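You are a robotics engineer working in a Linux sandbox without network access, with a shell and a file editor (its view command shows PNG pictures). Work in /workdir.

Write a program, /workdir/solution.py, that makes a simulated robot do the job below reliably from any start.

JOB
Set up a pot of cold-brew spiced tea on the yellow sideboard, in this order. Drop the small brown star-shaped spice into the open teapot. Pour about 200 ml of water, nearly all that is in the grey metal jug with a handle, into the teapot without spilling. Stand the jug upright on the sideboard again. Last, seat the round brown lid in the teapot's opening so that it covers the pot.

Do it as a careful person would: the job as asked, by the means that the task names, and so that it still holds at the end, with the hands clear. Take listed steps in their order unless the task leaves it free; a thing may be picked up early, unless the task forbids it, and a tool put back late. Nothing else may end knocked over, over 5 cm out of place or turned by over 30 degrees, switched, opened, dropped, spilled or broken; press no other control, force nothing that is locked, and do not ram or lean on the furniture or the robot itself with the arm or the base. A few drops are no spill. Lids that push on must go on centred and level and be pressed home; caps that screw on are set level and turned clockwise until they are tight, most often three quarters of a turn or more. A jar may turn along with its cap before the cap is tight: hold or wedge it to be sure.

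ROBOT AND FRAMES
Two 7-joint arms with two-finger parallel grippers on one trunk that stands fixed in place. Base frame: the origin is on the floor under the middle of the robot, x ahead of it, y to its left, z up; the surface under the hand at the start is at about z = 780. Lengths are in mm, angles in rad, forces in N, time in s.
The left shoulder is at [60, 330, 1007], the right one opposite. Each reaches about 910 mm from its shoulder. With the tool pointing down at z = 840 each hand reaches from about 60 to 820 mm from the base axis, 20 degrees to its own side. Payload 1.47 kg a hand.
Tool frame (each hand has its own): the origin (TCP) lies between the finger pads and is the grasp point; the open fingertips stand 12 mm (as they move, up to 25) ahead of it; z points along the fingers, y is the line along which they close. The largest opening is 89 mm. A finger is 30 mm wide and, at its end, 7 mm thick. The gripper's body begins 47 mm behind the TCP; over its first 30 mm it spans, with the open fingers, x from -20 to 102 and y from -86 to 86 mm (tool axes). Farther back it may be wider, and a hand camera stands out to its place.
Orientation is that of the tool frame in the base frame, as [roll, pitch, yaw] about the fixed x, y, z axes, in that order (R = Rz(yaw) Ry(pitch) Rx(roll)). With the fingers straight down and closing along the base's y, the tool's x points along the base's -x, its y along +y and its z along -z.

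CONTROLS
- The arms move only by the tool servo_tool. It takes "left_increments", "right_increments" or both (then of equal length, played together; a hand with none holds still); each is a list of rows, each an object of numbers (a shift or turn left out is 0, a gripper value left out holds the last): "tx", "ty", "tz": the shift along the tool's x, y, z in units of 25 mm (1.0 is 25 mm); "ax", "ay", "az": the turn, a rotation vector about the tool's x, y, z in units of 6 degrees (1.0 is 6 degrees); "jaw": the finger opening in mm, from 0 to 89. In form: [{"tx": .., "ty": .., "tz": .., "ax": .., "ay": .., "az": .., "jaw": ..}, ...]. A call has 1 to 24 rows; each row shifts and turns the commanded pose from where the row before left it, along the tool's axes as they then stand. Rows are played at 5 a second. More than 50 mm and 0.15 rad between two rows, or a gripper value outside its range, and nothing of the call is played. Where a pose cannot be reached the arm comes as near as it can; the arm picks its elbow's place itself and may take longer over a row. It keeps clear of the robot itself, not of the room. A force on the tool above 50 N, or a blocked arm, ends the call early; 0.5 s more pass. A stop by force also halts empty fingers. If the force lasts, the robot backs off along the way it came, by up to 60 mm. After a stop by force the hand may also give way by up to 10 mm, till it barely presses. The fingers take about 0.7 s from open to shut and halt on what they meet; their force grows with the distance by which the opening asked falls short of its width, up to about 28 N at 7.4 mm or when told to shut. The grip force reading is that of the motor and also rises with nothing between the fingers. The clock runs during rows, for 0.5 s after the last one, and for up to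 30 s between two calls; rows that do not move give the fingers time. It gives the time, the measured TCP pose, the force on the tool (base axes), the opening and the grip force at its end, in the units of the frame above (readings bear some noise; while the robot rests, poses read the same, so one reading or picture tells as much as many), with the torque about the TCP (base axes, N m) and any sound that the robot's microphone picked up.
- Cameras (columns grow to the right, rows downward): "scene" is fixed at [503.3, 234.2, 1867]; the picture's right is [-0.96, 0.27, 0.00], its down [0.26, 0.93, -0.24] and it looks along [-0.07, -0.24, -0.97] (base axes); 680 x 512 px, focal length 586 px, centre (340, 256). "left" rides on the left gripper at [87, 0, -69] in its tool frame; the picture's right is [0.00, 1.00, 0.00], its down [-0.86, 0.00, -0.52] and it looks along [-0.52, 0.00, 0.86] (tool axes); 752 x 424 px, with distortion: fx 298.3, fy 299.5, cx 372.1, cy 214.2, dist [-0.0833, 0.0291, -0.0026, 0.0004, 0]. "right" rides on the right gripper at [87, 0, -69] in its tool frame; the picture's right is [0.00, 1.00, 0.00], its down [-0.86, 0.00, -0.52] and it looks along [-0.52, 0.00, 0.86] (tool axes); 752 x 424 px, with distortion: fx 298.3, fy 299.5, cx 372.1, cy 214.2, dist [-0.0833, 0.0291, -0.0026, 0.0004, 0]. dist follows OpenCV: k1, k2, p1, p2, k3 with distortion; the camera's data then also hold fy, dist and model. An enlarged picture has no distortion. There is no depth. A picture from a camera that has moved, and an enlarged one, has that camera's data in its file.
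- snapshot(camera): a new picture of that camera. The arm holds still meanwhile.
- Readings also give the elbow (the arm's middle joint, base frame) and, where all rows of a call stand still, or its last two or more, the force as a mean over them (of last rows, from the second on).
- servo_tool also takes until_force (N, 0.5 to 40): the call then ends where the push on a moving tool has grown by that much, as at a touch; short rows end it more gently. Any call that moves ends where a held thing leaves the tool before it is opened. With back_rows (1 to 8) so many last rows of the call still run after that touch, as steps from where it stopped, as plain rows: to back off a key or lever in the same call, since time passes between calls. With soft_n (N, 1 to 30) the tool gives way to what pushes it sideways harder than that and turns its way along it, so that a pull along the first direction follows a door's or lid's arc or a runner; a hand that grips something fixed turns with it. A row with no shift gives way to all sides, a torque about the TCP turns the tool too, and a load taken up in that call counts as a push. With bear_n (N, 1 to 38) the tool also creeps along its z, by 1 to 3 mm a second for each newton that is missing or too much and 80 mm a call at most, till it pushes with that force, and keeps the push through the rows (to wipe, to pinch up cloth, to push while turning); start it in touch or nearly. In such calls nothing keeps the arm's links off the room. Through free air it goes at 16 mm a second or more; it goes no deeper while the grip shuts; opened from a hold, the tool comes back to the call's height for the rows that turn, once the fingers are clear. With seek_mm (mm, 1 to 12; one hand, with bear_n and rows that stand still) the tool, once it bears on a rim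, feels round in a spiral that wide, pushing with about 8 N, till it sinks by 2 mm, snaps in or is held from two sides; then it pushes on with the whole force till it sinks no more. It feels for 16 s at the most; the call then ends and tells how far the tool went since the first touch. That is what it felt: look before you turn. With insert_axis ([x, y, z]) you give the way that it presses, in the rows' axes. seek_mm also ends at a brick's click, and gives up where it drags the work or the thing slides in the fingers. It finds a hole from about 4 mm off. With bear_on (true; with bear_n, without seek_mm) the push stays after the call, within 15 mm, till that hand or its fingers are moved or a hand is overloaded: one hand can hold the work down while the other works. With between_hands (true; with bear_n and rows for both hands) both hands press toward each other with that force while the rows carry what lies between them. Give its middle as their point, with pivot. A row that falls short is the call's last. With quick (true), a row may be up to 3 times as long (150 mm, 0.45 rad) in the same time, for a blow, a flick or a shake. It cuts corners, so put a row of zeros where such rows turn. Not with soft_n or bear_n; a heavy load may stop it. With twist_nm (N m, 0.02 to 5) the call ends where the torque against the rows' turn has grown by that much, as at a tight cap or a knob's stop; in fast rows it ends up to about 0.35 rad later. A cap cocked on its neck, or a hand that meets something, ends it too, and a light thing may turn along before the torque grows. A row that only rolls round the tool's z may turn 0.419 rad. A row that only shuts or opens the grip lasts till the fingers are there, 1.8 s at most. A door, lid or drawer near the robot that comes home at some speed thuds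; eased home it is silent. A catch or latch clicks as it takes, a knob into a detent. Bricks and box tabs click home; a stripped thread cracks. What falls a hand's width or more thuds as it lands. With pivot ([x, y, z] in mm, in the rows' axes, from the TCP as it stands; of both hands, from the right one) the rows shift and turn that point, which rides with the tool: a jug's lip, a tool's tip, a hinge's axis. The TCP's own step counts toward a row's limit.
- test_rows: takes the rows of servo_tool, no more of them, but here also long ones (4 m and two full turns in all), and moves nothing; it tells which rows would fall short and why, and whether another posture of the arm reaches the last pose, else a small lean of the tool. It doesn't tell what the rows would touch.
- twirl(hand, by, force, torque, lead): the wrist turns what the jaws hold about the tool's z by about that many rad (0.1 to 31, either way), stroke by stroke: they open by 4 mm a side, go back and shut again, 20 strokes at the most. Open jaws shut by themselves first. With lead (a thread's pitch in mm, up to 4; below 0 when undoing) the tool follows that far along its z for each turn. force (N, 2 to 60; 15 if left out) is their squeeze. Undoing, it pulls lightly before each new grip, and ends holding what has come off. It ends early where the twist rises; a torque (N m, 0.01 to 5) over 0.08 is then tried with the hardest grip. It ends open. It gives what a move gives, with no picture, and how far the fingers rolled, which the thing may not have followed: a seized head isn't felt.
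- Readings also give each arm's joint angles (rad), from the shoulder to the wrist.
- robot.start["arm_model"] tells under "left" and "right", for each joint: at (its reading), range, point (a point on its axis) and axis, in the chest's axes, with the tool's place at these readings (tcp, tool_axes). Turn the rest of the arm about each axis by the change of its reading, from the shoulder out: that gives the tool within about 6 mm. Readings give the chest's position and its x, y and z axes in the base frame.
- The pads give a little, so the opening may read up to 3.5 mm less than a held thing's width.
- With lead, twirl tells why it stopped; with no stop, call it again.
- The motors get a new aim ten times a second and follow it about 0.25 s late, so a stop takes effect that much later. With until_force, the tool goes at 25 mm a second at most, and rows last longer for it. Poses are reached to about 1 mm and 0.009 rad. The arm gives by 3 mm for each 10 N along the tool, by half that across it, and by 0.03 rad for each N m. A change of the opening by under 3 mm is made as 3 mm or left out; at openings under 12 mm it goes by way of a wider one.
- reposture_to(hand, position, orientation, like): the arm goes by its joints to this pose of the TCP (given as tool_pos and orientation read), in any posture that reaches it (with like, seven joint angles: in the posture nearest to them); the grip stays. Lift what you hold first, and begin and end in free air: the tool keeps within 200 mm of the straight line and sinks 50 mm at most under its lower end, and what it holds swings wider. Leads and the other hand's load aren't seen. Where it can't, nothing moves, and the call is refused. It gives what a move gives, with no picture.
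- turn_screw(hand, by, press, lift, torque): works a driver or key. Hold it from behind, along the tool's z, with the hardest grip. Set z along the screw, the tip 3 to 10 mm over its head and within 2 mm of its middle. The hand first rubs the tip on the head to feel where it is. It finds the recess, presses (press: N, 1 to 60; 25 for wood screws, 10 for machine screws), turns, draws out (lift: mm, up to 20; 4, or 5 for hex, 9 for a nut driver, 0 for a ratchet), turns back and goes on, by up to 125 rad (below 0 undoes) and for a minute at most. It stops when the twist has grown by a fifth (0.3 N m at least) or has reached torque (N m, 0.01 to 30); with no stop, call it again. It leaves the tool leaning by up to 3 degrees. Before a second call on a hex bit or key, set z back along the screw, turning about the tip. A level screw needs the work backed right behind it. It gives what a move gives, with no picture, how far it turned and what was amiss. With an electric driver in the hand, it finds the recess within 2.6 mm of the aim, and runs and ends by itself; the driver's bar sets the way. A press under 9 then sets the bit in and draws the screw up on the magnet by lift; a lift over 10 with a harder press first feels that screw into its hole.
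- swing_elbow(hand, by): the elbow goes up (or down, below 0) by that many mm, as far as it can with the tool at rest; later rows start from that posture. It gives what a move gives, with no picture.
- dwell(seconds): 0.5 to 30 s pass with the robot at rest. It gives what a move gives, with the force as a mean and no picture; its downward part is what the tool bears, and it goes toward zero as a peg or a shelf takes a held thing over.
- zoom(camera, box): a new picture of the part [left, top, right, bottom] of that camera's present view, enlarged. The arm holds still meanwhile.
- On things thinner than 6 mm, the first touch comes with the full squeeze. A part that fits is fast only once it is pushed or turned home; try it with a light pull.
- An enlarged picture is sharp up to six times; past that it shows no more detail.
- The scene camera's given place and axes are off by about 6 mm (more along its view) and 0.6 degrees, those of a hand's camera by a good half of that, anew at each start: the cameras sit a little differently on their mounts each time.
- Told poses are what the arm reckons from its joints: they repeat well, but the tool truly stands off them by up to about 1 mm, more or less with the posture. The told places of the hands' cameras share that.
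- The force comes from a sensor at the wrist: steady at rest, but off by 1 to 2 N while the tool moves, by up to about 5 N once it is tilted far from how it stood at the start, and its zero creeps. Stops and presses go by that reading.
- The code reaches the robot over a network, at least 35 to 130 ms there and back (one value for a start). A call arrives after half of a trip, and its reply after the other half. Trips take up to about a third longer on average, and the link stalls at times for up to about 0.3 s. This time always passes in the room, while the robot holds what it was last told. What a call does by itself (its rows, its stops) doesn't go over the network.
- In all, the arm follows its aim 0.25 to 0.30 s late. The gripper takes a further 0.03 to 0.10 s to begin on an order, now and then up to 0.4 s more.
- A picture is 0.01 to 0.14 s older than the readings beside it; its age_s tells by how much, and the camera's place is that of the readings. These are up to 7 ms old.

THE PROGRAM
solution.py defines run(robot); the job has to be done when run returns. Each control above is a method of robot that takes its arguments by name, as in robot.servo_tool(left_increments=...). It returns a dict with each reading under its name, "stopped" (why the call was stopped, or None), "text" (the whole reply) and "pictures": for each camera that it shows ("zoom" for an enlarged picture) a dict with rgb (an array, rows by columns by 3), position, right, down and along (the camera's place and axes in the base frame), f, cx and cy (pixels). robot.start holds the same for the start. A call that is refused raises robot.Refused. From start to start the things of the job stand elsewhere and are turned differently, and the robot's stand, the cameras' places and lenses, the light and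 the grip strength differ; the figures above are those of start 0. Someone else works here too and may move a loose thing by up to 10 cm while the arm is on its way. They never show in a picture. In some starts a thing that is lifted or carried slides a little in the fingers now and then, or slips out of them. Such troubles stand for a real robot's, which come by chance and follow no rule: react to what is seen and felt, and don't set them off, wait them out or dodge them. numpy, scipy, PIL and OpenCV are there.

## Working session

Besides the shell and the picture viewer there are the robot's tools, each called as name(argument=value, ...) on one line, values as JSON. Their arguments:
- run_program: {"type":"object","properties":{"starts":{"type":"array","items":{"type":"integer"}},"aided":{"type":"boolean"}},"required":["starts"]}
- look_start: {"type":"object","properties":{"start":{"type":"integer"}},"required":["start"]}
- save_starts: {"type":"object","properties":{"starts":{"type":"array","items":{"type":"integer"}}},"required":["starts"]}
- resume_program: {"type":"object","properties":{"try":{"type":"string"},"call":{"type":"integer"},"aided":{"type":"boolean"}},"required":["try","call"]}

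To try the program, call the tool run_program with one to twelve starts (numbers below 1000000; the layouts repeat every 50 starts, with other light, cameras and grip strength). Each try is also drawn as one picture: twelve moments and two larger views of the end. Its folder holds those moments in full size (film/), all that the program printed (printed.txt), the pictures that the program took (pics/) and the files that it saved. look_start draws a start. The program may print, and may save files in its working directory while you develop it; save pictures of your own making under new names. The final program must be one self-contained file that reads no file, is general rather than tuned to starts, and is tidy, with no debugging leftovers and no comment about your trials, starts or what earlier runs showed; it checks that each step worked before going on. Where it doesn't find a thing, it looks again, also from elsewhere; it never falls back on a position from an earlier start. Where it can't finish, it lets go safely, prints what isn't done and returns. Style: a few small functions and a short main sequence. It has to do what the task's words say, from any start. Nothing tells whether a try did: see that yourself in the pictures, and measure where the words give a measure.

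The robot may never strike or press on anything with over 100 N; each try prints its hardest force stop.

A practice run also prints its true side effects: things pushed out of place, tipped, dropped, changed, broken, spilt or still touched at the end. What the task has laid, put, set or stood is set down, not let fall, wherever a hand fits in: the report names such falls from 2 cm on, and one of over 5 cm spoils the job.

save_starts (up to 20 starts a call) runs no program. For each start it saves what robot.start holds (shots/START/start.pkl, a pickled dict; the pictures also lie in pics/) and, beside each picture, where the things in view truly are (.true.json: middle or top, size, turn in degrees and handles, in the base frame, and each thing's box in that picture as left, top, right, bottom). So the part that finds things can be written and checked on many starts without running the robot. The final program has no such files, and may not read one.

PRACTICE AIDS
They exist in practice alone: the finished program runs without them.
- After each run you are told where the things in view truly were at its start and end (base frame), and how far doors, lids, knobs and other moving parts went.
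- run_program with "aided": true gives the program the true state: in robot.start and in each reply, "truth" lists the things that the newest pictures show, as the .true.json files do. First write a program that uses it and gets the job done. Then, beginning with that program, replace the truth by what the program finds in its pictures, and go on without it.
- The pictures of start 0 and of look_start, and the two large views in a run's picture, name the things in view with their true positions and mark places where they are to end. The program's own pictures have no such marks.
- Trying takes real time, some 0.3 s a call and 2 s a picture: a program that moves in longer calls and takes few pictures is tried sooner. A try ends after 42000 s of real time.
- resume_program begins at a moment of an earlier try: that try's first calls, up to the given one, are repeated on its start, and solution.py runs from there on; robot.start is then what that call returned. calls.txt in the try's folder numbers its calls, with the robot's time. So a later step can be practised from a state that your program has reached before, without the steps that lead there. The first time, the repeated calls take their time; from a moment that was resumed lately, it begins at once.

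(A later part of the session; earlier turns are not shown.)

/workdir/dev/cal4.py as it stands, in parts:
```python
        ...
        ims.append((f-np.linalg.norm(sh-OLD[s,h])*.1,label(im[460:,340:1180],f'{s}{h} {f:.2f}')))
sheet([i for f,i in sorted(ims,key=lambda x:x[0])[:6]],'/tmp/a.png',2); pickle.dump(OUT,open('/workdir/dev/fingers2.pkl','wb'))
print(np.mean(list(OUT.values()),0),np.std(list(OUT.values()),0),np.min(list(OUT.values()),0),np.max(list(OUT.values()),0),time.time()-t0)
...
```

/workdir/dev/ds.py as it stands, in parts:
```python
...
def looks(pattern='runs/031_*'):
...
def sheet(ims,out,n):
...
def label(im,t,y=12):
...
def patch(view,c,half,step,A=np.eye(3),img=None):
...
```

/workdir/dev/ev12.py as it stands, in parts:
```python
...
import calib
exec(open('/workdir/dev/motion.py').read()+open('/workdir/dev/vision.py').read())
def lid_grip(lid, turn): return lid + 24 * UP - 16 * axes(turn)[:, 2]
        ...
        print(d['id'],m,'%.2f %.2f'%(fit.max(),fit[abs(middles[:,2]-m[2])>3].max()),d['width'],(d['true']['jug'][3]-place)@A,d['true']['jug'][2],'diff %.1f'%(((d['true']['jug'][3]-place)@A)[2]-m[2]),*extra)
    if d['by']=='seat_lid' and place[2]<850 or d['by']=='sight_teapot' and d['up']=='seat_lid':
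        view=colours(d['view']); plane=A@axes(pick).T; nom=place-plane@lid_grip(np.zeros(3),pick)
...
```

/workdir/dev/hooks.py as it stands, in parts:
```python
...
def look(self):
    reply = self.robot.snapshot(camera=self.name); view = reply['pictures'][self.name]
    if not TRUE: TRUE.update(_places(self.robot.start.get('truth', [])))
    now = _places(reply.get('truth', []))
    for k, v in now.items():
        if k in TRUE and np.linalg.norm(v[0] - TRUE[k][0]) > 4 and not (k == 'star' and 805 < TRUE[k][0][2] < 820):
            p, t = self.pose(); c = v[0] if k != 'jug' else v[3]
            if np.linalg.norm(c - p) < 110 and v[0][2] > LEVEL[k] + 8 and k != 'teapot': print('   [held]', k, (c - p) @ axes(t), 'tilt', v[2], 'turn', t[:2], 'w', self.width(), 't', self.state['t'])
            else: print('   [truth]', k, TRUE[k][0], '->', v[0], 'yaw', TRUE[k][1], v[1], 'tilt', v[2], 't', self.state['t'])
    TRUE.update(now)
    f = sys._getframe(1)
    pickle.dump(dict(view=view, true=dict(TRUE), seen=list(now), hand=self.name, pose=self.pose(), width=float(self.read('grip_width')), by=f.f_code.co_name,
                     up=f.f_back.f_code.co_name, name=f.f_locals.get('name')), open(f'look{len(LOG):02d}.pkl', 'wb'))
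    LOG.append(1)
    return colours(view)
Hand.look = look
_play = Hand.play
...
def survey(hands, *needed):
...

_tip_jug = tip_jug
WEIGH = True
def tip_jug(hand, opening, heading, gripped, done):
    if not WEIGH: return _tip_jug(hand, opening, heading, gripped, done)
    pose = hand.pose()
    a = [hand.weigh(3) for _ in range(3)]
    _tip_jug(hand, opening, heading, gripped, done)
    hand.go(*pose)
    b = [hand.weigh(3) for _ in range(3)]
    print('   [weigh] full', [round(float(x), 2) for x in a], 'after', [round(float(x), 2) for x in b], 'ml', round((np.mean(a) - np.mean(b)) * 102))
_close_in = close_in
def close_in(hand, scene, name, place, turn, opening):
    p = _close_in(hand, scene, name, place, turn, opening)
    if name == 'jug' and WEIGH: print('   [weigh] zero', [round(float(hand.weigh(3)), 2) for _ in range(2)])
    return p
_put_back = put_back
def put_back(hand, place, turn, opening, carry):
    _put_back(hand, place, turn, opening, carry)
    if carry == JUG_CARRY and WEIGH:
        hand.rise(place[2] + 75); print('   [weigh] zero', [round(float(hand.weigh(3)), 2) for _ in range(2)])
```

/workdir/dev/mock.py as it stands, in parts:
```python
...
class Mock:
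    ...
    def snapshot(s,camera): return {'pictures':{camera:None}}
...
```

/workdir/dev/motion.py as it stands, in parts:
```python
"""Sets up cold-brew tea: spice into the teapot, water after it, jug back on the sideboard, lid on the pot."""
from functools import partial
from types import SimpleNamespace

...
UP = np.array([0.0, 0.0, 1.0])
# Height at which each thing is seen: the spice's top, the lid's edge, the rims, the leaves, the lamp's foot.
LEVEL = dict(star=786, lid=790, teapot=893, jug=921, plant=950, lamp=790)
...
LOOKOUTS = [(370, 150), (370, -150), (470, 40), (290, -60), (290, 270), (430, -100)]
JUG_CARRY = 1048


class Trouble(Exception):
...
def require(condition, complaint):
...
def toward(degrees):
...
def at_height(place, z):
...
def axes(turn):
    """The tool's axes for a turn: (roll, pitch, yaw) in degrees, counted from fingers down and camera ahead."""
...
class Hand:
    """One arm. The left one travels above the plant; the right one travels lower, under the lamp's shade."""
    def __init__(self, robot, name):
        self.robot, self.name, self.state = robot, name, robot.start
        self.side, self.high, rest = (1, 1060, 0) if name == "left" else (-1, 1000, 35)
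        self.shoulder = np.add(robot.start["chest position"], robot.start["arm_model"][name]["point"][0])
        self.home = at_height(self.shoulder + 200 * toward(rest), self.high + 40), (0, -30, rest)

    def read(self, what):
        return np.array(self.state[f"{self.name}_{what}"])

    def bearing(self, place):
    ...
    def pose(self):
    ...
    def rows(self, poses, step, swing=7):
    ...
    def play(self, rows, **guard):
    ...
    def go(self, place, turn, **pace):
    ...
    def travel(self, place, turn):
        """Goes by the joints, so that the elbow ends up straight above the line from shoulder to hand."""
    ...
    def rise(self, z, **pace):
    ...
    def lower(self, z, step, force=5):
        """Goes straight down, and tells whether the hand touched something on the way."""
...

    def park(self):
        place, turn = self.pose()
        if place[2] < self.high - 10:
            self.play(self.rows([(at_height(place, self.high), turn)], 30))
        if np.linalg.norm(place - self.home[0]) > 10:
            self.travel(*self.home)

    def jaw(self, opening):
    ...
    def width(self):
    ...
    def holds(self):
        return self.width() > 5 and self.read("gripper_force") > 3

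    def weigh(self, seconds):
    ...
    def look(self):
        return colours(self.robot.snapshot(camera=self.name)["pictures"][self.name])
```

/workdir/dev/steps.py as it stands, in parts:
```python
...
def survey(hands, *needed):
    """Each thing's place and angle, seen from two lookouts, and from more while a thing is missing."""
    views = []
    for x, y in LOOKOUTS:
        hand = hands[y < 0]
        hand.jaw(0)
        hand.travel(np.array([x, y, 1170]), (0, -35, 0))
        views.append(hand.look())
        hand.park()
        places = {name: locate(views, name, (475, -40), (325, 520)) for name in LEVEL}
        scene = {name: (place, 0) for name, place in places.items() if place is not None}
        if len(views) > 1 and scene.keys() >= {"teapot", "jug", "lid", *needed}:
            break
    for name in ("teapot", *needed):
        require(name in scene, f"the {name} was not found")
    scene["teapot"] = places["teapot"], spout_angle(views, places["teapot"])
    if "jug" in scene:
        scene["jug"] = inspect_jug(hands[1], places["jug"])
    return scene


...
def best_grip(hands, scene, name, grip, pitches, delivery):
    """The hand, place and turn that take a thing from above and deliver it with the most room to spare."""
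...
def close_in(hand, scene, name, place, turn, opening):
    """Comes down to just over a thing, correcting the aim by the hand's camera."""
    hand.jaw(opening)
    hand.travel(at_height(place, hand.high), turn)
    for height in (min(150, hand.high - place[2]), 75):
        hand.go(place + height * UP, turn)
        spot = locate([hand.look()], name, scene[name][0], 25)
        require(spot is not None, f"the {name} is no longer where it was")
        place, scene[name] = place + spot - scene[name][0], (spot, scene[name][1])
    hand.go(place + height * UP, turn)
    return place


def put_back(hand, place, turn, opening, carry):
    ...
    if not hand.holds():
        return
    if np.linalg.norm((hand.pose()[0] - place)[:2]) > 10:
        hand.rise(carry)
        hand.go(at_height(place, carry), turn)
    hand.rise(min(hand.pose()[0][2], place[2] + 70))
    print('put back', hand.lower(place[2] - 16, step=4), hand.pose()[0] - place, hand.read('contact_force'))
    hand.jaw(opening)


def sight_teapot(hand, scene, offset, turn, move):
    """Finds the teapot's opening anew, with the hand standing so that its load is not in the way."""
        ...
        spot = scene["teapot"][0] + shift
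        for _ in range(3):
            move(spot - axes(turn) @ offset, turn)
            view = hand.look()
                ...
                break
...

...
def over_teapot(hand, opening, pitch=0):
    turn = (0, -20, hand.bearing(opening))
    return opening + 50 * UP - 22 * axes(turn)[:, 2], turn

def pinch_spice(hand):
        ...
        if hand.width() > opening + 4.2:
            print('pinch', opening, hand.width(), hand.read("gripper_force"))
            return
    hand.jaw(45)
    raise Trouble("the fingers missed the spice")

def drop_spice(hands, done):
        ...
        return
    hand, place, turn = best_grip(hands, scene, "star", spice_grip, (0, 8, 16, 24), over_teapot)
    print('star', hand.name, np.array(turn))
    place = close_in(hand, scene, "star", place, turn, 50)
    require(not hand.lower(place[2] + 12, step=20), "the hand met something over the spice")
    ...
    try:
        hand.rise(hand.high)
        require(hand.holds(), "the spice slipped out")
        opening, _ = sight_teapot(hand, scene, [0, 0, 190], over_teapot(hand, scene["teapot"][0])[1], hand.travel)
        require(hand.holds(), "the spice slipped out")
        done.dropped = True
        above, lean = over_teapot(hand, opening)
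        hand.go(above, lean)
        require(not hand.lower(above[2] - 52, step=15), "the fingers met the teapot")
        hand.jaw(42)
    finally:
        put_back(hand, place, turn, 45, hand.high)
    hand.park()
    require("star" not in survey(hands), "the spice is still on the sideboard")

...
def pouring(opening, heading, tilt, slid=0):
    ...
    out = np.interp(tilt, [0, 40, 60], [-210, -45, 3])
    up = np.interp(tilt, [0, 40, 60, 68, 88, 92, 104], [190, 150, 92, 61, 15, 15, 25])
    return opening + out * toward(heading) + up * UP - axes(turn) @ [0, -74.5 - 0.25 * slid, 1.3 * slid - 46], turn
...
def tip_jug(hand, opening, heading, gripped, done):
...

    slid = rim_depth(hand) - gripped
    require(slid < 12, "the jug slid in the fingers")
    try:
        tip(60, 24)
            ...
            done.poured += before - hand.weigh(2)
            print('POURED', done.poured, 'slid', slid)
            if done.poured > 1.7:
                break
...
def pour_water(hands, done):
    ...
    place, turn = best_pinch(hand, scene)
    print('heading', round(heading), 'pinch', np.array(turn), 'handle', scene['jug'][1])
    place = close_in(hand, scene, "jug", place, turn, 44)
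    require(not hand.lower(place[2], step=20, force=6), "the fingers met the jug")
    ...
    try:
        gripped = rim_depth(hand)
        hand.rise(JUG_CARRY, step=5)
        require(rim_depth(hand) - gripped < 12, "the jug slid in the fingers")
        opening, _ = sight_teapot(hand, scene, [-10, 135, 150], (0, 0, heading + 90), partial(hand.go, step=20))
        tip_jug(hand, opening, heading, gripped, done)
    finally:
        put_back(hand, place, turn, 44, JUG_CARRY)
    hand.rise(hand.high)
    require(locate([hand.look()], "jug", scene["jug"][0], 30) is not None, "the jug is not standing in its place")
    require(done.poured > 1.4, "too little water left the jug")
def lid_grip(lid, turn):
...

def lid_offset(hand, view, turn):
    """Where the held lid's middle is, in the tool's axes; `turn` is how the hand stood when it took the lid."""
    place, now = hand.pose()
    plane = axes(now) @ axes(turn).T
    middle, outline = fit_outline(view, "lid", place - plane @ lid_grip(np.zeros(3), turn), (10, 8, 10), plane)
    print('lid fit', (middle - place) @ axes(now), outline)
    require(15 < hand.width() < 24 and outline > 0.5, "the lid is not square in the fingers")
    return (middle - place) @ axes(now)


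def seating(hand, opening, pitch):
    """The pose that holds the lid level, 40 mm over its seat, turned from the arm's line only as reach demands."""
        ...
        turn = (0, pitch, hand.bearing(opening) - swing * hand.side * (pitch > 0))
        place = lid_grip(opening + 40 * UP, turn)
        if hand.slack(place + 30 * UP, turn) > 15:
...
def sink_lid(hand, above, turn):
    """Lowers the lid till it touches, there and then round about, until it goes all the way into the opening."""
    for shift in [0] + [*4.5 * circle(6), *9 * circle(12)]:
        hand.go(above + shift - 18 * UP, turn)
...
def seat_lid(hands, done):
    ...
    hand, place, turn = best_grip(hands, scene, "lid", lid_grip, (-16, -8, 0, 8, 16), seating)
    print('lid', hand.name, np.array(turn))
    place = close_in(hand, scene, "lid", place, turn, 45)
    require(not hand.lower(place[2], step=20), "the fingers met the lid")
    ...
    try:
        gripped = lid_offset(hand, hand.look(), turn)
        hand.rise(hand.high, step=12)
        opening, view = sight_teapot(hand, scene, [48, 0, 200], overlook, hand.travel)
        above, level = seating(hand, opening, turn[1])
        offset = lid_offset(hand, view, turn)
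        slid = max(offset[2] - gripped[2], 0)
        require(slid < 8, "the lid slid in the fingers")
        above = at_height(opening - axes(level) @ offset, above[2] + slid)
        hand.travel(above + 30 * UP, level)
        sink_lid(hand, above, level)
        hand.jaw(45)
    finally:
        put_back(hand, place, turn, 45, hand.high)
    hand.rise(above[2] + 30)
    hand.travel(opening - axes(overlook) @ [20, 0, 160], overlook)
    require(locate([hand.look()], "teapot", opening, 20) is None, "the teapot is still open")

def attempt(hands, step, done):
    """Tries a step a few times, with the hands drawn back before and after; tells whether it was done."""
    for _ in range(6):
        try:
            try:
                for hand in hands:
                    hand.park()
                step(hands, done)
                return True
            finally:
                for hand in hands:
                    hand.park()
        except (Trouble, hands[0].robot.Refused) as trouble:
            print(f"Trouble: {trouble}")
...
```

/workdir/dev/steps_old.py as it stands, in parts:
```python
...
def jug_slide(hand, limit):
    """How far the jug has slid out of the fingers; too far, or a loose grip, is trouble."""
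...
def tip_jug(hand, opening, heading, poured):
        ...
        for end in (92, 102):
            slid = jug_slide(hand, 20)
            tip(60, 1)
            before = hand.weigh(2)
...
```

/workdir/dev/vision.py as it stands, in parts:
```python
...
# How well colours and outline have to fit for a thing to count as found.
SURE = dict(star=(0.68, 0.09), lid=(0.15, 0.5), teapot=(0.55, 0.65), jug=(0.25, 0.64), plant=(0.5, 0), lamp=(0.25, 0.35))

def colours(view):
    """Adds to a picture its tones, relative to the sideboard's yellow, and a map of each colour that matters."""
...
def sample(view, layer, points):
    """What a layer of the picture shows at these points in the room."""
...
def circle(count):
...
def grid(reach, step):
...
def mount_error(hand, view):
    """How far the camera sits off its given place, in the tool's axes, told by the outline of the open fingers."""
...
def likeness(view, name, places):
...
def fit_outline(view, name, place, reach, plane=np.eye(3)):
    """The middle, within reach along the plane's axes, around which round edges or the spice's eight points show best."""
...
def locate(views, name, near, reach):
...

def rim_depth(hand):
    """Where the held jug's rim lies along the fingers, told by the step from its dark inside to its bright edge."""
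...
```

```bash
cd /workdir; cp dev/steps.py dev/steps_v2.py; cp dev/motion.py dev/motion_v2.py; python3 - <<'E'
def edit(p,*pairs):
    s=open(p).read()
    for a,b in pairs:
        assert s.count(a)==1,(p,a,s.count(a))
        s=s.replace(a,b)
    open(p,'w').write(s)
edit('/workdir/dev/motion.py',
('''(0, -30, rest)

''','''(0, -30, rest)
        self.mount = mount_error(self, colours(robot.start["pictures"][name]))
        self.load, self.taken = None, None

'''),
('''    def park(self):
        place, turn = self.pose()
        if place[2] < self.high - 10:
            self.play(self.rows([(at_height(place, self.high), turn)], 30))
        if np.linalg.norm(place - self.home[0]) > 10:
''','''    def carry(self, place, turn):
        """The jug goes in a straight line, so that it stays upright."""
        if self.load == "jug":
            self.go(place, turn, step=20)
        else:
            self.travel(place, turn)

    def clear(self, z):
        """Goes straight up to this height, or as near to it as the arm reaches."""
        place, turn = self.pose()
        if place[2] < z - 10:
            self.play(self.rows([(at_height(place, z), turn)], 25))

    def park(self):
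        self.clear(self.high)
        if np.linalg.norm(self.pose()[0] - self.home[0]) > 10:
'''),
('''        return self.width() > 5 and self.read("gripper_force") > 3
''','''        return self.load and self.width() > 5 and self.read("gripper_force") > 3

    def let_go(self):
        self.jaw(OPEN)
        self.load = None
'''),
('''        return colours(self.robot.snapshot(camera=self.name)["pictures"][self.name])''','''        view = self.robot.snapshot(camera=self.name)["pictures"][self.name]
        return colours(dict(view, position=view["position"] - axes(self.pose()[1]) @ self.mount))'''),
('JUG_CARRY = 1048\n','JUG_CARRY = 1048\nOPEN = 44\n'),
('from functools import partial\n',''),
("the lid's edge, the rims, the leaves","the lid's edge, the openings, the leaves"),
)
s=open('/workdir/dev/vision.py').read(); s=s[:s.index('def rim_depth')]+'''def jug_slide(hand, limit=12):
    """How far the jug has slid down the fingers, told by the step from its dark inside to its bright rim."""
    view, (place, turn) = hand.look(), hand.pose()
    shifts = grid((0, 7, 24), 0.5) + [0, 0, 14]
    arc = 39 * np.array([toward(angle) for angle in range(-36, 37, 3)])
    rim = shifts[:, None] + [0, -33, -39] + arc + 0.1 * arc[:, 1:2] * UP
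    outside, inside = (sample(view, "tones", place + (rim + step * UP) @ axes(turn).T)[..., 1] for step in (1, -1))
    fit = np.tanh(2 * (outside - inside)).mean(axis=1)
    print('rim', shifts[fit.argmax()], fit.max(), hand.width())  # DEV
    require(7 < hand.width() < 14 and fit.max() > 0.4, "the jug is not square in the fingers")
    require(shifts[fit.argmax(), 2] < limit, "the jug slid in the fingers")
    return max(shifts[fit.argmax(), 2], 0)
'''
open('/workdir/dev/vision.py','w').write(s.replace('jug=(0.25, 0.64)','jug=(0.12, 0.64)').replace('lid=(0.15, 0.5)','lid=(0.25, 0.5)').replace('lamp=(0.25, 0.35)','lamp=(0.25, 0.3)'))
edit('/workdir/dev/steps.py',
('(475, -40), (325, 520)','(475, -50), (325, 495)'),
('''def close_in(hand, scene, name, place, turn, opening):''','''def close_in(hand, scene, name, place, turn, opening=OPEN):'''),
('''        hand.go(place + height * UP, turn)
        spot = locate([hand.look()], name, scene[name][0], 25)
        require(spot is not None, f"the {name} is no longer where it was")
        place, scene[name] = place + spot - scene[name][0], (spot, scene[name][1])
    hand.go(place + height * UP, turn)
    return place
''','''        require(not hand.lower(place[2] + height, step=20, force=10), f"the hand met something over the {name}")
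        spot = locate([hand.look()], name, scene[name][0], 25)
        require(spot is not None, f"the {name} is no longer where it was")
        place, scene[name] = place + spot - scene[name][0], (spot, scene[name][1])
        hand.go(place + height * UP, turn)
    hand.load, hand.taken = name, (place, turn)
    return place
'''),
('''def put_back(hand, place, turn, opening, carry):''','def put_back(hand):'),
('''    if np.linalg.norm((hand.pose()[0] - place)[:2]) > 10:
        hand.rise(carry)
        hand.go(at_height(place, carry), turn)
''','''    (place, turn), high = hand.taken, JUG_CARRY if hand.load == "jug" else hand.high
    if np.linalg.norm((hand.pose()[0] - place)[:2]) > 10:
        hand.clear(high)
        hand.carry(at_height(place, high), turn)
'''),
('''    print('put back', hand.lower(place[2] - 16, step=4), hand.pose()[0] - place, hand.read('contact_force'))
    hand.jaw(opening)
''','''    hand.lower(place[2] - 16, step=4)
    print('put back', hand.pose()[0] - place, hand.read('contact_force'))  # DEV
    hand.let_go()
'''),
('offset, turn, move):','offset, turn):'),
('            move(spot - axes','            hand.carry(spot - axes'),
('opening + 50 * UP - 22','opening + 56 * UP - 22'),
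('''hand.read("gripper_force"))
            return
    hand.jaw(45)
''','''hand.read("gripper_force"))  # DEV
            return
    hand.let_go()
'''),
('(0, 8, 16, 24), over_teapot','(0, 8, 16, 24, 30), over_teapot'),
("    print('star', hand.name, np.array(turn))\n","    print('star', hand.name, np.array(turn))  # DEV\n"),
('''    try:
        hand.rise(hand.high)
        require(hand.holds(), "the spice slipped out")
        opening, _ = sight_teapot(hand, scene, [0, 0, 190], over_teapot(hand, scene["teapot"][0])[1], hand.travel)
        require(hand.holds(), "the spice slipped out")
        done.dropped = True
        above, lean = over_teapot(hand, opening)
        hand.go(above, lean)
        require(not hand.lower(above[2] - 52, step=15), "the fingers met the teapot")
        hand.jaw(42)
    finally:
        put_back(hand, place, turn, 45, hand.high)
''','''    hand.rise(hand.high)
    opening, _ = sight_teapot(hand, scene, [0, 0, 195], over_teapot(hand, scene["teapot"][0])[1])
    require(hand.holds(), "the spice slipped out")
    done.dropped = True
    above, lean = over_teapot(hand, opening)
    hand.go(above, lean)
    require(not hand.lower(above[2] - 52, step=15), "the fingers met the teapot")
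    print('in pot', likeness(hand.look(), "teapot", opening[None])[0])  # DEV
    require(likeness(hand.look(), "teapot", opening[None])[0] > 0.4, "the teapot is no longer where it was")
    hand.let_go()
'''),
('[190, 150, 92, 61, 15, 15, 25]','[196, 156, 98, 67, 21, 21, 31]'),
('def tip_jug(hand, opening, heading, gripped, done):','def tip_jug(hand, opening, heading, done):'),
('''    slid = rim_depth(hand) - gripped
    require(slid < 12, "the jug slid in the fingers")
''','''    slid = jug_slide(hand)
'''),
('''            slid = rim_depth(hand) - gripped
            require(slid < 20, "the jug slid in the fingers")
''','''            slid = jug_slide(hand, 20)
'''),
("'slid', slid)\n","'slid', slid)  # DEV\n"),
("scene['jug'][1])\n","scene['jug'][1])  # DEV\n"),
('"jug", place, turn, 44)','"jug", place, turn)'),
('''    try:
        gripped = rim_depth(hand)
        hand.rise(JUG_CARRY, step=5)
        require(rim_depth(hand) - gripped < 12, "the jug slid in the fingers")
        opening, _ = sight_teapot(hand, scene, [-10, 135, 150], (0, 0, heading + 90), partial(hand.go, step=20))
        tip_jug(hand, opening, heading, gripped, done)
    finally:
        put_back(hand, place, turn, 44, JUG_CARRY)
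''','''    jug_slide(hand)
    hand.rise(JUG_CARRY, step=5)
    jug_slide(hand)
    opening, _ = sight_teapot(hand, scene, [-10, 135, JUG_CARRY - LEVEL["teapot"]], (0, 0, heading + 90))
    tip_jug(hand, opening, heading, done)
    put_back(hand)
'''),
('''    """Where the held lid's middle is, in the tool's axes; `turn` is how the hand stood when it took the lid."""
    place, now = hand.pose()
    plane = axes(now) @ axes(turn).T
    middle, outline = fit_outline(view, "lid", place - plane @ lid_grip(np.zeros(3), turn), (10, 8, 10), plane)
    print('lid fit', (middle - place) @ axes(now), outline)
    require(15 < hand.width() < 24 and outline > 0.5, "the lid is not square in the fingers")
    return (middle - place) @ axes(now)
''','''    """How far the held lid is off its place in the fingers, in the tool's axes."""
    (place, now), turn = hand.pose(), hand.taken[1]
    plane = axes(now) @ axes(turn).T
    meant = place - plane @ lid_grip(1.5 * UP, turn)
    middle, outline = fit_outline(view, "lid", meant, (10, 8, 10), plane)
    print('lid fit', (middle - meant) @ axes(now), outline)  # DEV
    require(15 < hand.width() < 24 and outline > 0.5, "the lid is not square in the fingers")
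    require(np.linalg.norm(middle - meant) < 9, "the lid slid in the fingers")
    return (middle - meant) @ axes(now)
'''),
('def lid_offset(hand, view, turn):','def lid_slide(hand, view):'),
('lid_grip(opening + 40 * UP, turn)','lid_grip(opening + 46 * UP, turn)'),
("hand.read('contact_force'))\n        require(touched","hand.read('contact_force'))  # DEV\n        require(touched"),
('[0] + [*4.5 * circle(6), *9 * circle(12)]','[0, *4 * circle(6)]'),
("    print('lid', hand.name, np.array(turn))\n","    print('lid', hand.name, np.array(turn))  # DEV\n"),
('"lid", place, turn, 45)','"lid", place, turn)'),
('''    try:
        gripped = lid_offset(hand, hand.look(), turn)
        hand.rise(hand.high, step=12)
        opening, view = sight_teapot(hand, scene, [48, 0, 200], overlook, hand.travel)
        above, level = seating(hand, opening, turn[1])
        offset = lid_offset(hand, view, turn)
        slid = max(offset[2] - gripped[2], 0)
        require(slid < 8, "the lid slid in the fingers")
        above = at_height(opening - axes(level) @ offset, above[2] + slid)
        hand.travel(above + 30 * UP, level)
        sink_lid(hand, above, level)
        hand.jaw(45)
    finally:
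        put_back(hand, place, turn, 45, hand.high)
''','''    lid_slide(hand, hand.look())
    hand.rise(hand.high, step=12)
    opening, view = sight_teapot(hand, scene, [50, 0, 205], overlook)
    above, level = seating(hand, opening, turn[1])
    above = above - axes(level) @ lid_slide(hand, view)
    hand.travel(above + 30 * UP, level)
    sink_lid(hand, above, level)
    hand.let_go()
'''),
('''    """Tries a step a few times, with the hands drawn back before and after; tells whether it was done."""
    for _ in range(6):
        try:
            try:
                for hand in hands:
                    hand.park()
                step(hands, done)
                return True
            finally:
                for hand in hands:
                    hand.park()
''','''    """Tries a step a few times, with the hands drawn back before and after; tells whether it was done."""
    for _ in range(6):
        try:
            try:
                draw_back(hands)
                step(hands, done)
                return True
            finally:
                draw_back(hands)
'''),
('def attempt(','''def draw_back(hands):
    for hand in hands:
        put_back(hand)
        hand.park()


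def attempt('''),
)
edit('/workdir/dev/hooks.py',
("by=f.f_code.co_name,","by=f.f_code.co_name, error=self.mount,"),
("    return colours(view)\n","    return colours(dict(view, position=view['position'] - axes(self.pose()[1]) @ self.mount))\n"))
s=open('/workdir/dev/hooks.py').read(); open('/workdir/dev/hooks.py','w').write(s[:s.index('\n_tip_jug = tip_jug')])
E
cat dev/motion.py dev/vision.py dev/steps.py dev/hooks.py > solution.py; python3 -m pyflakes solution.py 2>/dev/null | head; python3 -c "import solution"
```

```text
(no output)
```

run_program(starts=[116,117,110,113], aided=true)

```text
start 116: the program ran to its end; ended at 273 s after 156 calls; force stops 0; side effects: none; picture: runs/048_start116/film.png
truly, at the start (base frame, mm): star anise middle [447.0, 179.0, 784.0], turned 98.0 degrees; teapot middle [645.0, 33.0, 839.0], turned -15.0 degrees; pewter jug middle [504.0, -154.0, 850.0], turned 169.0 degrees; yellow sideboard top top [555.0, 305.0, 780.0], turned -90.0 degrees; teapot lid middle [348.0, 283.0, 800.0], turned 106.0 degrees; right buffet lamp middle [560.0, -370.0, 1180.0], turned -180.0 degrees; parsley plant middle [500.0, 330.0, 889.0], turned -90.0 degrees
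truly, at the end (base frame, mm): teapot middle [645.0, 33.0, 839.0], turned -15.0 degrees; pewter jug middle [507.0, -152.0, 850.0], turned 165.0 degrees; yellow sideboard top top [555.0, 305.0, 780.0], turned -90.0 degrees; teapot lid middle [646.0, 33.0, 909.0], turned -132.0 degrees; parsley plant middle [500.0, 330.0, 889.0], turned -90.0 degrees; right buffet lamp middle [560.0, -370.0, 1180.0], turned -180.0 degrees; fruit bowl middle [480.0, 550.0, 816.0], turned -90.0 degrees; yellow sideboard ring drawer middle [461.0, -232.0, 664.0], slid to 0.0 (shut 0.0, open 323.0)
truly, parts that move: yellow sideboard ring drawer slides from 0 (shut) to 323 (open) mm: 0 at the start, 0 to 0 on the way, 0 at the end; yellow sideboard linen drawer slides from 0 (shut) to 323 (open) mm: 0 at the start, 0 to 0 on the way, 0 at the end
   [survey] 3 star 3 lid 2 teapot 0/0d jug 3/-1d plant 8 lamp 2
star left [  0.    0.  -81.6]
pinch 26 30.4 10.2
   [held] star [-0.3 -0.6 19.7] tilt 20 turn [ -0.3 -20.1] w 30.4 t 54.7
   [held] star [-0.4 -0.6 19.3] tilt 20 turn [  0.1 -19.9] w 30.4 t 59.2
in pot 0.6919927000999451
   [truth] star [646.  35. 899.] -> [647.   3. 793.] yaw 153.0 156.0 tilt 174 t 69.0
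   [survey] 3 lid 2 teapot 0/0d jug 3/-1d plant 12 lamp 2
   [survey] 3 lid 5 teapot 0/0d jug 3/-1d plant 8 lamp 2
heading -8 pinch [  0.    0.  -34.5] handle 168
   [truth] jug [ 527.1 -158.5  921. ] -> [ 526.8 -161.7  925. ] yaw 169.0 166.0 tilt 7 t 116.2
rim [ 0.   2.5 -1.5] 0.99801654 9.2
   [held] jug [-19.1 -33.7  28.4] tilt 7 turn [0.  0.2] w 9.2 t 124.3
rim [ 0.   3.  -1.5] 0.993509 9.2
   [held] jug [-18.2 -33.4  28.4] tilt 7 turn [-0.3 -0.2] w 9.2 t 129.8
rim [ 0.  3. -1.] 0.97802824 9.2
   [held] jug [-18.1 -33.   27.8] tilt 59 turn [-66.7   0. ] w 9.6 t 135.5
rim [ 0.   3.5 -1.5] 0.97734505 9.6
POURED 1.79 slid 0
put back [-1.  -0.6 -0.7] [-0.1  0.2 -2.2]
   [truth] jug [ 727.8   24.5 1071. ] -> [ 529.7 -158.1  921. ] yaw -87.0 165.0 tilt 0 t 170.2
   [truth] star [647.   3. 793.] -> [608.  31. 814.] yaw 156.0 166.0 tilt 179 t 170.2
   [survey] 3 lid 2 teapot 2/0d jug 3/-1d plant 9 lamp 2
lid left [   0.     0.  -114.4]
   [truth] lid [348. 283. 790.] -> [360. 360. 790.] yaw 106.0 108.0 tilt 0 t 208.9
lid fit [-12.5  -7.  -12. ] 0.19608778
Trouble: the lid is not square in the fingers
   [survey] 3 lid 3 teapot 3/0d jug 3/-1d plant 13 lamp 1
lid left [   0.     0.  -144.4]
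lid fit [ 0.7 -0.1 -2. ] 0.7533999
   [held] lid [-3.6 -0.5 42.7] tilt 17 turn [ -0.1 -20. ] w 19.2 t 259.7
lid fit [-0.8 -0.6  1.5] 0.7705764
seat 2.5000000000001137 [0.  0.9 0.2]
   [truth] lid [ 552.   81. 1027.] -> [646.  33. 899.] yaw -132.0 -132.0 tilt 0 t 269.8

start 117: the program ran to its end; ended at 258 s after 163 calls; force stops 0; side effects: none; picture: runs/048_start117/film.png
truly, at the start (base frame, mm): star anise middle [394.0, 182.0, 784.0], turned -12.0 degrees; teapot middle [496.0, -73.0, 839.0], turned -90.0 degrees; pewter jug middle [270.0, -138.0, 850.0], turned -82.0 degrees; yellow sideboard top top [455.0, 255.0, 780.0], turned -90.0 degrees; teapot lid middle [246.0, 118.0, 800.0], turned -16.0 degrees; parsley plant middle [400.0, 280.0, 889.0], turned -90.0 degrees; right buffet lamp middle [460.0, -420.0, 1180.0], turned -180.0 degrees
truly, at the end (base frame, mm): teapot middle [496.0, -73.0, 839.0], turned -89.0 degrees; pewter jug middle [276.0, -133.0, 850.0], turned -83.0 degrees; yellow sideboard top top [455.0, 255.0, 780.0], turned -90.0 degrees; teapot lid middle [496.0, -79.0, 909.0], turned -7.0 degrees; parsley plant middle [400.0, 280.0, 889.0], turned -90.0 degrees; right buffet lamp middle [460.0, -420.0, 1180.0], turned -180.0 degrees; fruit bowl middle [380.0, 500.0, 816.0], turned -90.0 degrees
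   [survey] 3 star 3 lid 7 teapot 2/1d jug 5/1d plant 9 lamp 5
star left [  0.   24.  -99.3]
pinch 23 28.4 17.0
   [held] star [10.2  0.2 21. ] tilt 44 turn [ -0. -20.] w 28.4 t 55.5
   [held] star [ 9.7  1.4 20.7] tilt 44 turn [ -0. -20.] w 28.4 t 60.0
in pot 0.7527486225982231
   [truth] star [500. -82. 902.] -> [ 506. -102.  793.] yaw 46.0 21.0 tilt 174 t 68.4
   [survey] 3 lid 6 teapot 3/1d jug 5/1d plant 9 lamp 5
   [survey] 3 lid 6 teapot 3/1d jug 5/1d plant 10 lamp 4
heading -10 pinch [ 0.   0.  76.5] handle 279
   [truth] jug [ 266.7 -114.7  921. ] -> [ 269.1 -114.7  925. ] yaw -82.0 -83.0 tilt 7 t 110.0
rim [ 0.  3. -1.] 0.9942138 9.2
   [held] jug [-16.5 -27.8  50.8] tilt 2 turn [-0.3 -0.2] w 11.2 t 118.1
rim [ 0.  -4.5 17.5] 0.81403565 11.2
put back [-0.  -0.5 18.2] [ 0.3  0.  -6.7]
Trouble: the jug slid in the fingers
   [truth] jug [ 274.7 -114.7 1070. ] -> [ 275.1 -112.7  921. ] yaw -82.0 -83.0 tilt 0 t 130.1
   [survey] 3 lid 6 teapot 3/1d jug 5/0d plant 6 lamp 5
heading -10 pinch [ 0.   0.  74.5] handle 277
   [truth] jug [ 275.1 -112.7  921. ] -> [ 277.5 -112.6  925. ] yaw -83.0 -84.0 tilt 7 t 155.9
rim [ 0.   2.5 -1. ] 0.99331766 9.2
   [held] jug [-17.9 -32.7  28.5] tilt 7 turn [ 0.1 -0.1] w 9.2 t 164.0
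rim [ 0.   2.5 -0.5] 0.98939633 9.2
   [held] jug [-17.2 -32.2  28.7] tilt 7 turn [-0.  -0.1] w 9.2 t 165.7
rim [ 0.   2.5 -0.5] 0.9945576 9.2
   [held] jug [-17.9 -33.1  28.6] tilt 59 turn [-66.7   0.2] w 9.6 t 171.3
rim [ 0.  2. -1.] 0.9885674 9.6
POURED 2.0600000000000005 slid 0
put back [ 0.5 -0.2 -0.6] [-0.5 -0.4 -2.5]
   [truth] jug [ 577.2  -87.5 1071. ] -> [ 273.1 -109.7  921. ] yaw -88.0 -83.0 tilt 0 t 202.6
   [truth] star [ 506. -102.  793.] -> [534. -95. 814.] yaw 21.0 31.0 tilt 179 t 202.6
   [survey] 3 lid 6 teapot 1/0d jug 4/0d plant 9 lamp 4
lid left [  0.    0.  -49.6]
lid fit [-1.   0.4 -1. ] 0.7983253
   [held] lid [-3.7  0.3 38.4] tilt 20 turn [  0.1 -20. ] w 19.6 t 244.9
lid fit [-1.7  0.5  1. ] 0.76970375
seat -1.9999999999998863 [0.5 0.2 0. ]
   [truth] lid [ 417.   -5. 1031.] -> [496. -79. 899.] yaw -8.0 -7.0 tilt 0 t 255.0

start 110: the program ran to its end; ended at 247 s after 139 calls; force stops 0; side effects: none; picture: runs/048_start110/film.png
truly, at the start (base frame, mm): star anise middle [255.0, 126.0, 784.0], turned 25.0 degrees; teapot middle [569.0, -84.0, 839.0], turned 58.0 degrees; pewter jug middle [237.0, -285.0, 850.0], turned -84.0 degrees; yellow sideboard top top [455.0, 255.0, 780.0], turned -90.0 degrees; teapot lid middle [374.0, 142.0, 800.0], turned -8.0 degrees; parsley plant middle [400.0, 280.0, 889.0], turned -90.0 degrees; right buffet lamp middle [460.0, -420.0, 1180.0], turned 180.0 degrees
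truly, at the end (base frame, mm): teapot middle [569.0, -84.0, 839.0], turned 58.0 degrees; pewter jug middle [232.0, -281.0, 850.0], turned -85.0 degrees; teapot lid middle [571.0, -79.0, 909.0], turned 11.0 degrees; parsley plant middle [400.0, 280.0, 889.0], turned -90.0 degrees; right buffet lamp middle [460.0, -420.0, 1180.0], turned 180.0 degrees; fruit bowl middle [380.0, 500.0, 816.0], turned -90.0 degrees
truly, parts that move: yellow sideboard ring drawer slides from 0 (shut) to 323 (open) mm: 0 at the start, 0 to 0 on the way, 0 at the end; yellow sideboard linen drawer slides from 0 (shut) to 323 (open) mm: 0 at the start, 0 to 0 on the way, 0 at the end; yellow sideboard middle right door turns from 0 (shut) to 105 (open) degrees: 0 at the start, 0 to 0 on the way, 0 at the end
   [survey] 3 star 6 lid 7 teapot 3/-1d jug 4/1d plant 8 lamp 5
star left [  0.    0.  -17.5]
pinch 23 29.5 20.4
   [held] star [-1.2  0.  18.8] tilt 20 turn [  0.1 -20. ] w 29.5 t 60.0
   [held] star [-0.5  0.1 19.1] tilt 20 turn [  0.1 -20. ] w 29.3 t 65.5
in pot 0.7506541881789884
   [truth] star [570. -79. 899.] -> [596. -99. 793.] yaw -2.0 44.0 tilt 174 t 76.0
   [survey] 3 lid 6 teapot 3/1d jug 4/1d plant 6 lamp 5
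   [survey] 3 lid 7 teapot 2/-1d jug 4/1d plant 10 lamp 4
heading -9 pinch [ 0.   0.  74.5] handle 277
   [truth] jug [ 234.5 -261.6  921. ] -> [ 237.4 -261.6  925. ] yaw -84.0 -86.0 tilt 7 t 121.7
rim [0.  3.5 0. ] 0.9943088 9.7
   [held] jug [-18.5 -33.2  28.6] tilt 7 turn [0.1 0.4] w 9.2 t 130.1
rim [ 0.   3.5 -0.5] 0.99363065 9.2
   [held] jug [-18.1 -33.9  28.6] tilt 7 turn [-0.  -0.4] w 9.2 t 133.7
rim [ 0.   2.5 -0.5] 0.9916073 9.2
   [held] jug [-17.7 -34.6  28.3] tilt 60 turn [-67.2   0.3] w 9.7 t 140.1
rim [ 0.  3. -1.] 0.9816906 9.7
POURED 1.6899999999999995 slid 0
   [truth] star [596. -99. 793.] -> [596. -98. 814.] yaw 44.0 42.0 tilt 179 t 156.4
rim [ 0.  3. -1.] 0.9230947 9.7
POURED 2.2399999999999993 slid 0
put back [-0.7  0.1 -1.2] [-0.5  0.1 -2.6]
   [truth] jug [ 653.2  -91.5 1071. ] -> [ 230.  -257.6  921. ] yaw -88.0 -85.0 tilt 0 t 190.2
   [survey] 3 lid 6 teapot 2/0d jug 4/0d plant 7 lamp 5
lid left [  0.    0.  -61.9]
lid fit [-0.   0.  -0.5] 0.7802534
   [held] lid [-3.1 -0.2 38.6] tilt 20 turn [ -0.2 -19.8] w 19.6 t 232.7
lid fit [ 0. -0. -1.] 0.8171305
seat 0.6000000000000227 [-0.1  0.1  0.8]
   [truth] lid [ 488.  -13. 1031.] -> [571. -79. 899.] yaw 17.0 11.0 tilt 0 t 243.3

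start 113: the program ran to its end; ended at 238 s after 132 calls; force stops 0; side effects: none; picture: runs/048_start113/film.png
truly, at the start (base frame, mm): star anise middle [370.0, 14.0, 784.0], turned 79.0 degrees; teapot middle [524.0, 64.0, 839.0], turned 94.0 degrees; pewter jug middle [563.0, -160.0, 850.0], turned 177.0 degrees; yellow sideboard top top [555.0, 255.0, 780.0], turned -90.0 degrees; teapot lid middle [371.0, 146.0, 800.0], turned 9.0 degrees; parsley plant middle [500.0, 280.0, 889.0], turned -90.0 degrees
truly, at the end (base frame, mm): teapot middle [524.0, 64.0, 839.0], turned 94.0 degrees; pewter jug middle [563.0, -159.0, 850.0], turned 174.0 degrees; yellow sideboard top top [555.0, 255.0, 780.0], turned -90.0 degrees; teapot lid middle [522.0, 68.0, 909.0], turned 56.0 degrees; parsley plant middle [500.0, 280.0, 889.0], turned -90.0 degrees; fruit bowl middle [480.0, 500.0, 816.0], turned -90.0 degrees; right buffet lamp middle [560.0, -420.0, 1180.0], turned -180.0 degrees; yellow sideboard ring drawer middle [461.0, -282.0, 664.0], slid to 0.0 (shut 0.0, open 323.0)
truly, parts that move: yellow sideboard ring drawer slides from 0 (shut) to 323 (open) mm: 0 at the start, 0 to 0 on the way, 0 at the end
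   [survey] 3 star 4 lid 5 teapot 2/1d jug 2/1d plant 11 lamp 6
star left [   0.     0.  -105.9]
pinch 23 29.6 20.2
   [held] star [-0.4  0.1 19.5] tilt 20 turn [  0.1 -20.1] w 29.6 t 59.4
   [held] star [-0.6  0.1 19.9] tilt 20 turn [  0.1 -20. ] w 29.6 t 64.2
in pot 0.7614644169807434
   [truth] star [523.  68. 899.] -> [499.  87. 793.] yaw 156.0 -76.0 tilt 174 t 73.5
   [survey] 3 lid 6 teapot 2/1d jug 2/1d plant 15 lamp 6
   [survey] 3 lid 6 teapot 2/1d jug 4/0d plant 15 lamp 6
heading -9 pinch [  0.    0.  -25.5] handle 177
   [truth] jug [ 586.5 -161.2  921. ] -> [ 586.4 -165.   925. ] yaw 177.0 175.0 tilt 6 t 123.8
rim [ 0.   2.5 -0.5] 0.9991568 9.2
   [held] jug [-18.6 -32.8  29. ] tilt 7 turn [-0.2 -0.2] w 9.2 t 132.1
rim [0.  2.5 0. ] 0.9972262 9.2
   [held] jug [-19.  -32.7  29. ] tilt 7 turn [-0.  -0.3] w 9.2 t 137.5
rim [0.  3.5 0. ] 0.9671886 9.2
   [held] jug [-19.3 -34.6  28.2] tilt 60 turn [-67.2   0.2] w 9.6 t 143.5
rim [0.  2.5 0. ] 0.9300475 9.6
POURED 2.1099999999999994 slid 0.0
put back [-1.6 -1.  -0.4] [-0.6  0.2 -3. ]
   [truth] jug [ 606.2   58.5 1070. ] -> [ 586.4 -161.5  921. ] yaw -88.0 174.0 tilt 0 t 178.7
   [survey] 3 lid 4 teapot 1/1d jug 3/2d plant 2 lamp 5
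lid left [  0.    0.  -76.3]
lid fit [-0.2 -1.1  2.5] 0.7695223
   [held] lid [-3.7 -0.2 40.6] tilt 20 turn [ -0.1 -20. ] w 19.6 t 225.1
lid fit [-0.5 -0.1  2. ] 0.7304212
seat -1.3999999999998636 [ 0.2 -0.3  0.2]
   [truth] lid [ 430.  120. 1030.] -> [522.  68. 899.] yaw 57.0 56.0 tilt 0 t 235.0
   [truth] star [499.  87. 793.] -> [500.  87. 814.] yaw -76.0 -77.0 tilt 179 t 235.0
```

```bash
cd /workdir; cat > dev/exp_lid.py <<'E'


def truth(robot, hand):
    T = {t['name']: t for t in robot.snapshot(camera=hand.name)['truth']}
    pot = np.array(T['teapot']['centre']) + 3.7 * toward(T['teapot']['yaw']) + [0, 0, 70]
    return np.array(T['teapot lid']['centre']) - pot, T['teapot lid']['tilt']


def run(robot):
    hands = [Hand(robot, "left"), Hand(robot, "right")]
    draw_back(hands)
    scene = survey(hands, "lid")
    for off, way in [(0, 0), (4, 0), (5, 0), (6, 180), (7.5, 0), (4, 90), (5, 270), (6, 90), (7.5, 90), (11, 180)]:
        hand, place, turn = best_grip(hands, scene, "lid", lid_grip, (0,), seating)
        place = close_in(hand, scene, "lid", place, turn)
        hand.lower(place[2], step=20); hand.jaw(0)
        overlook = (0, -20, hand.bearing(scene["teapot"][0]))
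        hand.rise(hand.high, step=12)
        opening, view = sight_teapot(hand, scene, [50, 0, 205], overlook)
        above, level = seating(hand, opening, turn[1])
        above = above - axes(level) @ lid_slide(hand, view) + off * toward(level[2] + way)
        hand.travel(above + 30 * UP, level)
        hand.go(above - 18 * UP, level)
        hand.lower(above[2] - 48, step=3)
        grip = hand.pose()[0]; a = truth(robot, hand)
        hand.jaw(44); hand.weigh(1); b = truth(robot, hand)
        print('EXP', off, way, 'depth %.1f' % (grip[2] - above[2] + 40), 'held', *a, 'free', *b)
        hand.go(grip + b[0] - a[0], level); hand.jaw(0); hand.rise(grip[2] + 30, step=5)
        put_back(hand); hand.clear(hand.high)
E
cat dev/motion.py dev/vision.py dev/steps.py dev/hooks.py dev/exp_lid.py | grep -v "print('   \[\(held\|truth\)" > /dev/null; cat dev/motion.py dev/vision.py dev/steps.py dev/exp_lid.py | grep -v "# DEV" > solution.py; sed -i 's/^UP = /np.set_printoptions(precision=1, suppress=True)\nUP = /' solution.py; python3 -c "import solution"
```

```text
(no output)
```

run_program(starts=[113,114], aided=true)

```text
start 113: the program crashed; ended at 53 s after 27 calls; force stops 0; side effects: none; picture: runs/049_start113/film.png
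truly, at the start (base frame, mm): star anise middle [370.0, 14.0, 784.0], turned 79.0 degrees; teapot middle [524.0, 64.0, 839.0], turned 94.0 degrees; pewter jug middle [563.0, -160.0, 850.0], turned 177.0 degrees; yellow sideboard top top [555.0, 255.0, 780.0], turned -90.0 degrees; teapot lid middle [371.0, 146.0, 800.0], turned 9.0 degrees; parsley plant middle [500.0, 280.0, 889.0], turned -90.0 degrees
truly, at the end (base frame, mm): star anise middle [370.0, 14.0, 784.0], turned 79.0 degrees; teapot middle [524.0, 64.0, 839.0], turned 94.0 degrees; pewter jug middle [563.0, -160.0, 850.0], turned 177.0 degrees; yellow sideboard top top [555.0, 255.0, 780.0], turned -90.0 degrees; teapot lid middle [355.0, 79.0, 800.0], turned 7.0 degrees; parsley plant middle [500.0, 280.0, 889.0], turned -90.0 degrees; right buffet lamp middle [560.0, -420.0, 1180.0], turned -180.0 degrees; yellow sideboard linen drawer middle [462.0, 255.0, 664.0], slid to 0.0 (shut 0.0, open 323.0); yellow sideboard ring drawer middle [461.0, -282.0, 664.0], slid to 0.0 (shut 0.0, open 323.0)
truly, parts that move: yellow sideboard ring drawer slides from 0 (shut) to 323 (open) mm: 0 at the start, 0 to 0 on the way, 0 at the end; yellow sideboard linen drawer slides from 0 (shut) to 323 (open) mm: 0 at the start, 0 to 0 on the way, 0 at the end
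Traceback (most recent call last):
  File "solution.py", line 641, in run
    above = above - axes(level) @ lid_slide(hand, view) + off * toward(level[2] + way)
                                  ~~~~~~~~~^^^^^^^^^^^^
  File "solution.py", line 543, in lid_slide
    require(15 < hand.width() < 24 and outline > 0.5, "the lid is not square in the fingers")
    ~~~~~~~^^^^^^^^^^^^^^^^^^^^^^^^^^^^^^^^^^^^^^^^^^^^^^^^^^^^^^^^^^^^^^^^^^^^^^^^^^^^^^^^^^
  File "solution.py", line 32, in require
    raise Trouble(complaint)
<run_path>.Trouble: the lid is not square in the fingers

start 114: the program ran to its end; ended at 511 s after 304 calls; force stops 0; side effects: none; picture: runs/049_start114/film.png
truly, at the start (base frame, mm): star anise middle [297.0, 235.0, 784.0], turned -29.0 degrees; teapot middle [506.0, 70.0, 839.0], turned 0.0 degrees; pewter jug middle [485.0, -99.0, 850.0], turned -98.0 degrees; yellow sideboard top top [505.0, 355.0, 780.0], turned -90.0 degrees; teapot lid middle [553.0, 235.0, 800.0], turned -152.0 degrees; right buffet lamp middle [510.0, -320.0, 1180.0], turned 180.0 degrees; parsley plant middle [450.0, 380.0, 889.0], turned -90.0 degrees
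truly, at the end (base frame, mm): star anise middle [297.0, 235.0, 784.0], turned -29.0 degrees; teapot middle [507.0, 70.0, 839.0], turned 1.0 degrees; pewter jug middle [485.0, -99.0, 850.0], turned -98.0 degrees; yellow sideboard top top [505.0, 355.0, 780.0], turned -90.0 degrees; teapot lid middle [561.0, 236.0, 800.0], turned -148.0 degrees; parsley plant middle [450.0, 380.0, 889.0], turned -90.0 degrees; right buffet lamp middle [510.0, -320.0, 1180.0], turned 180.0 degrees; yellow sideboard ring drawer middle [411.0, -182.0, 664.0], slid to 0.0 (shut 0.0, open 323.0); chive plant middle [650.0, 600.0, 885.0], turned -90.0 degrees; yellow sideboard linen drawer middle [412.0, 355.0, 664.0], slid to 0.0 (shut 0.0, open 323.0)
truly, parts that move: yellow sideboard ring drawer slides from 0 (shut) to 323 (open) mm: 0 at the start, 0 to 0 on the way, 0 at the end; yellow sideboard linen drawer slides from 0 (shut) to 323 (open) mm: 0 at the start, 0 to 0 on the way, 0 at the end
EXP 0 0 depth -1.5 held [ 0.3 -1.   0. ] 0 free [ 0.3 -1.   0. ] 0
EXP 4 0 depth 3.8 held [ 3.3 -2.   5. ] 0 free [ 2.3 -2.   0. ] 0
EXP 5 0 depth 4.3 held [ 2.3 -2.   5. ] 1 free [ 2.3 -1.   0. ] 0
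EXP 6 180 depth -0.6 held [-3.7  0.9 -1. ] 1 free [-2.7 -0.1  0. ] 0
EXP 7.5 0 depth 6.7 held [ 5.3 -4.1  6. ] 1 free [ 2.3 -2.1  2. ] 11
EXP 4 90 depth 3.5 held [2.3 1.9 4. ] 0 free [0.3 2.9 0. ] 0
EXP 5 270 depth -0.3 held [-1.7 -2.1  0. ] 0 free [-1.7 -2.1  0. ] 0
EXP 6 90 depth 7.5 held [2.3 5.9 7. ] 1 free [1.3 1.9 2. ] 10
EXP 7.5 90 depth 6.7 held [3.3 5.9 7. ] 0 free [1.3 3.9 2. ] 13
EXP 11 180 depth 7.4 held [-11.7   7.9   7. ] 2 free [-2.7  2.9  1. ] 11
```

```bash
cd /workdir; cat > dev/drops.py <<'E'
import sys; sys.path.insert(0,'/workdir/dev')
from ds import *
ims=[];seen=set()
for d in looks(sys.argv[1]):
    if d.get('by')=='sight_teapot' and d['up'] in('seat_lid','run') and d['run'] not in seen:
        seen.add(d['run']); ims.append(label(patch(d['view'],d['true']['teapot'][0],100,.5,np.diag([-1,-1,1])),d['id']))
sheet(ims,'/tmp/a.png',4)
E
python3 dev/drops.py 'runs/044_* runs/045_* runs/048_*'
```

```text
(no output)
```

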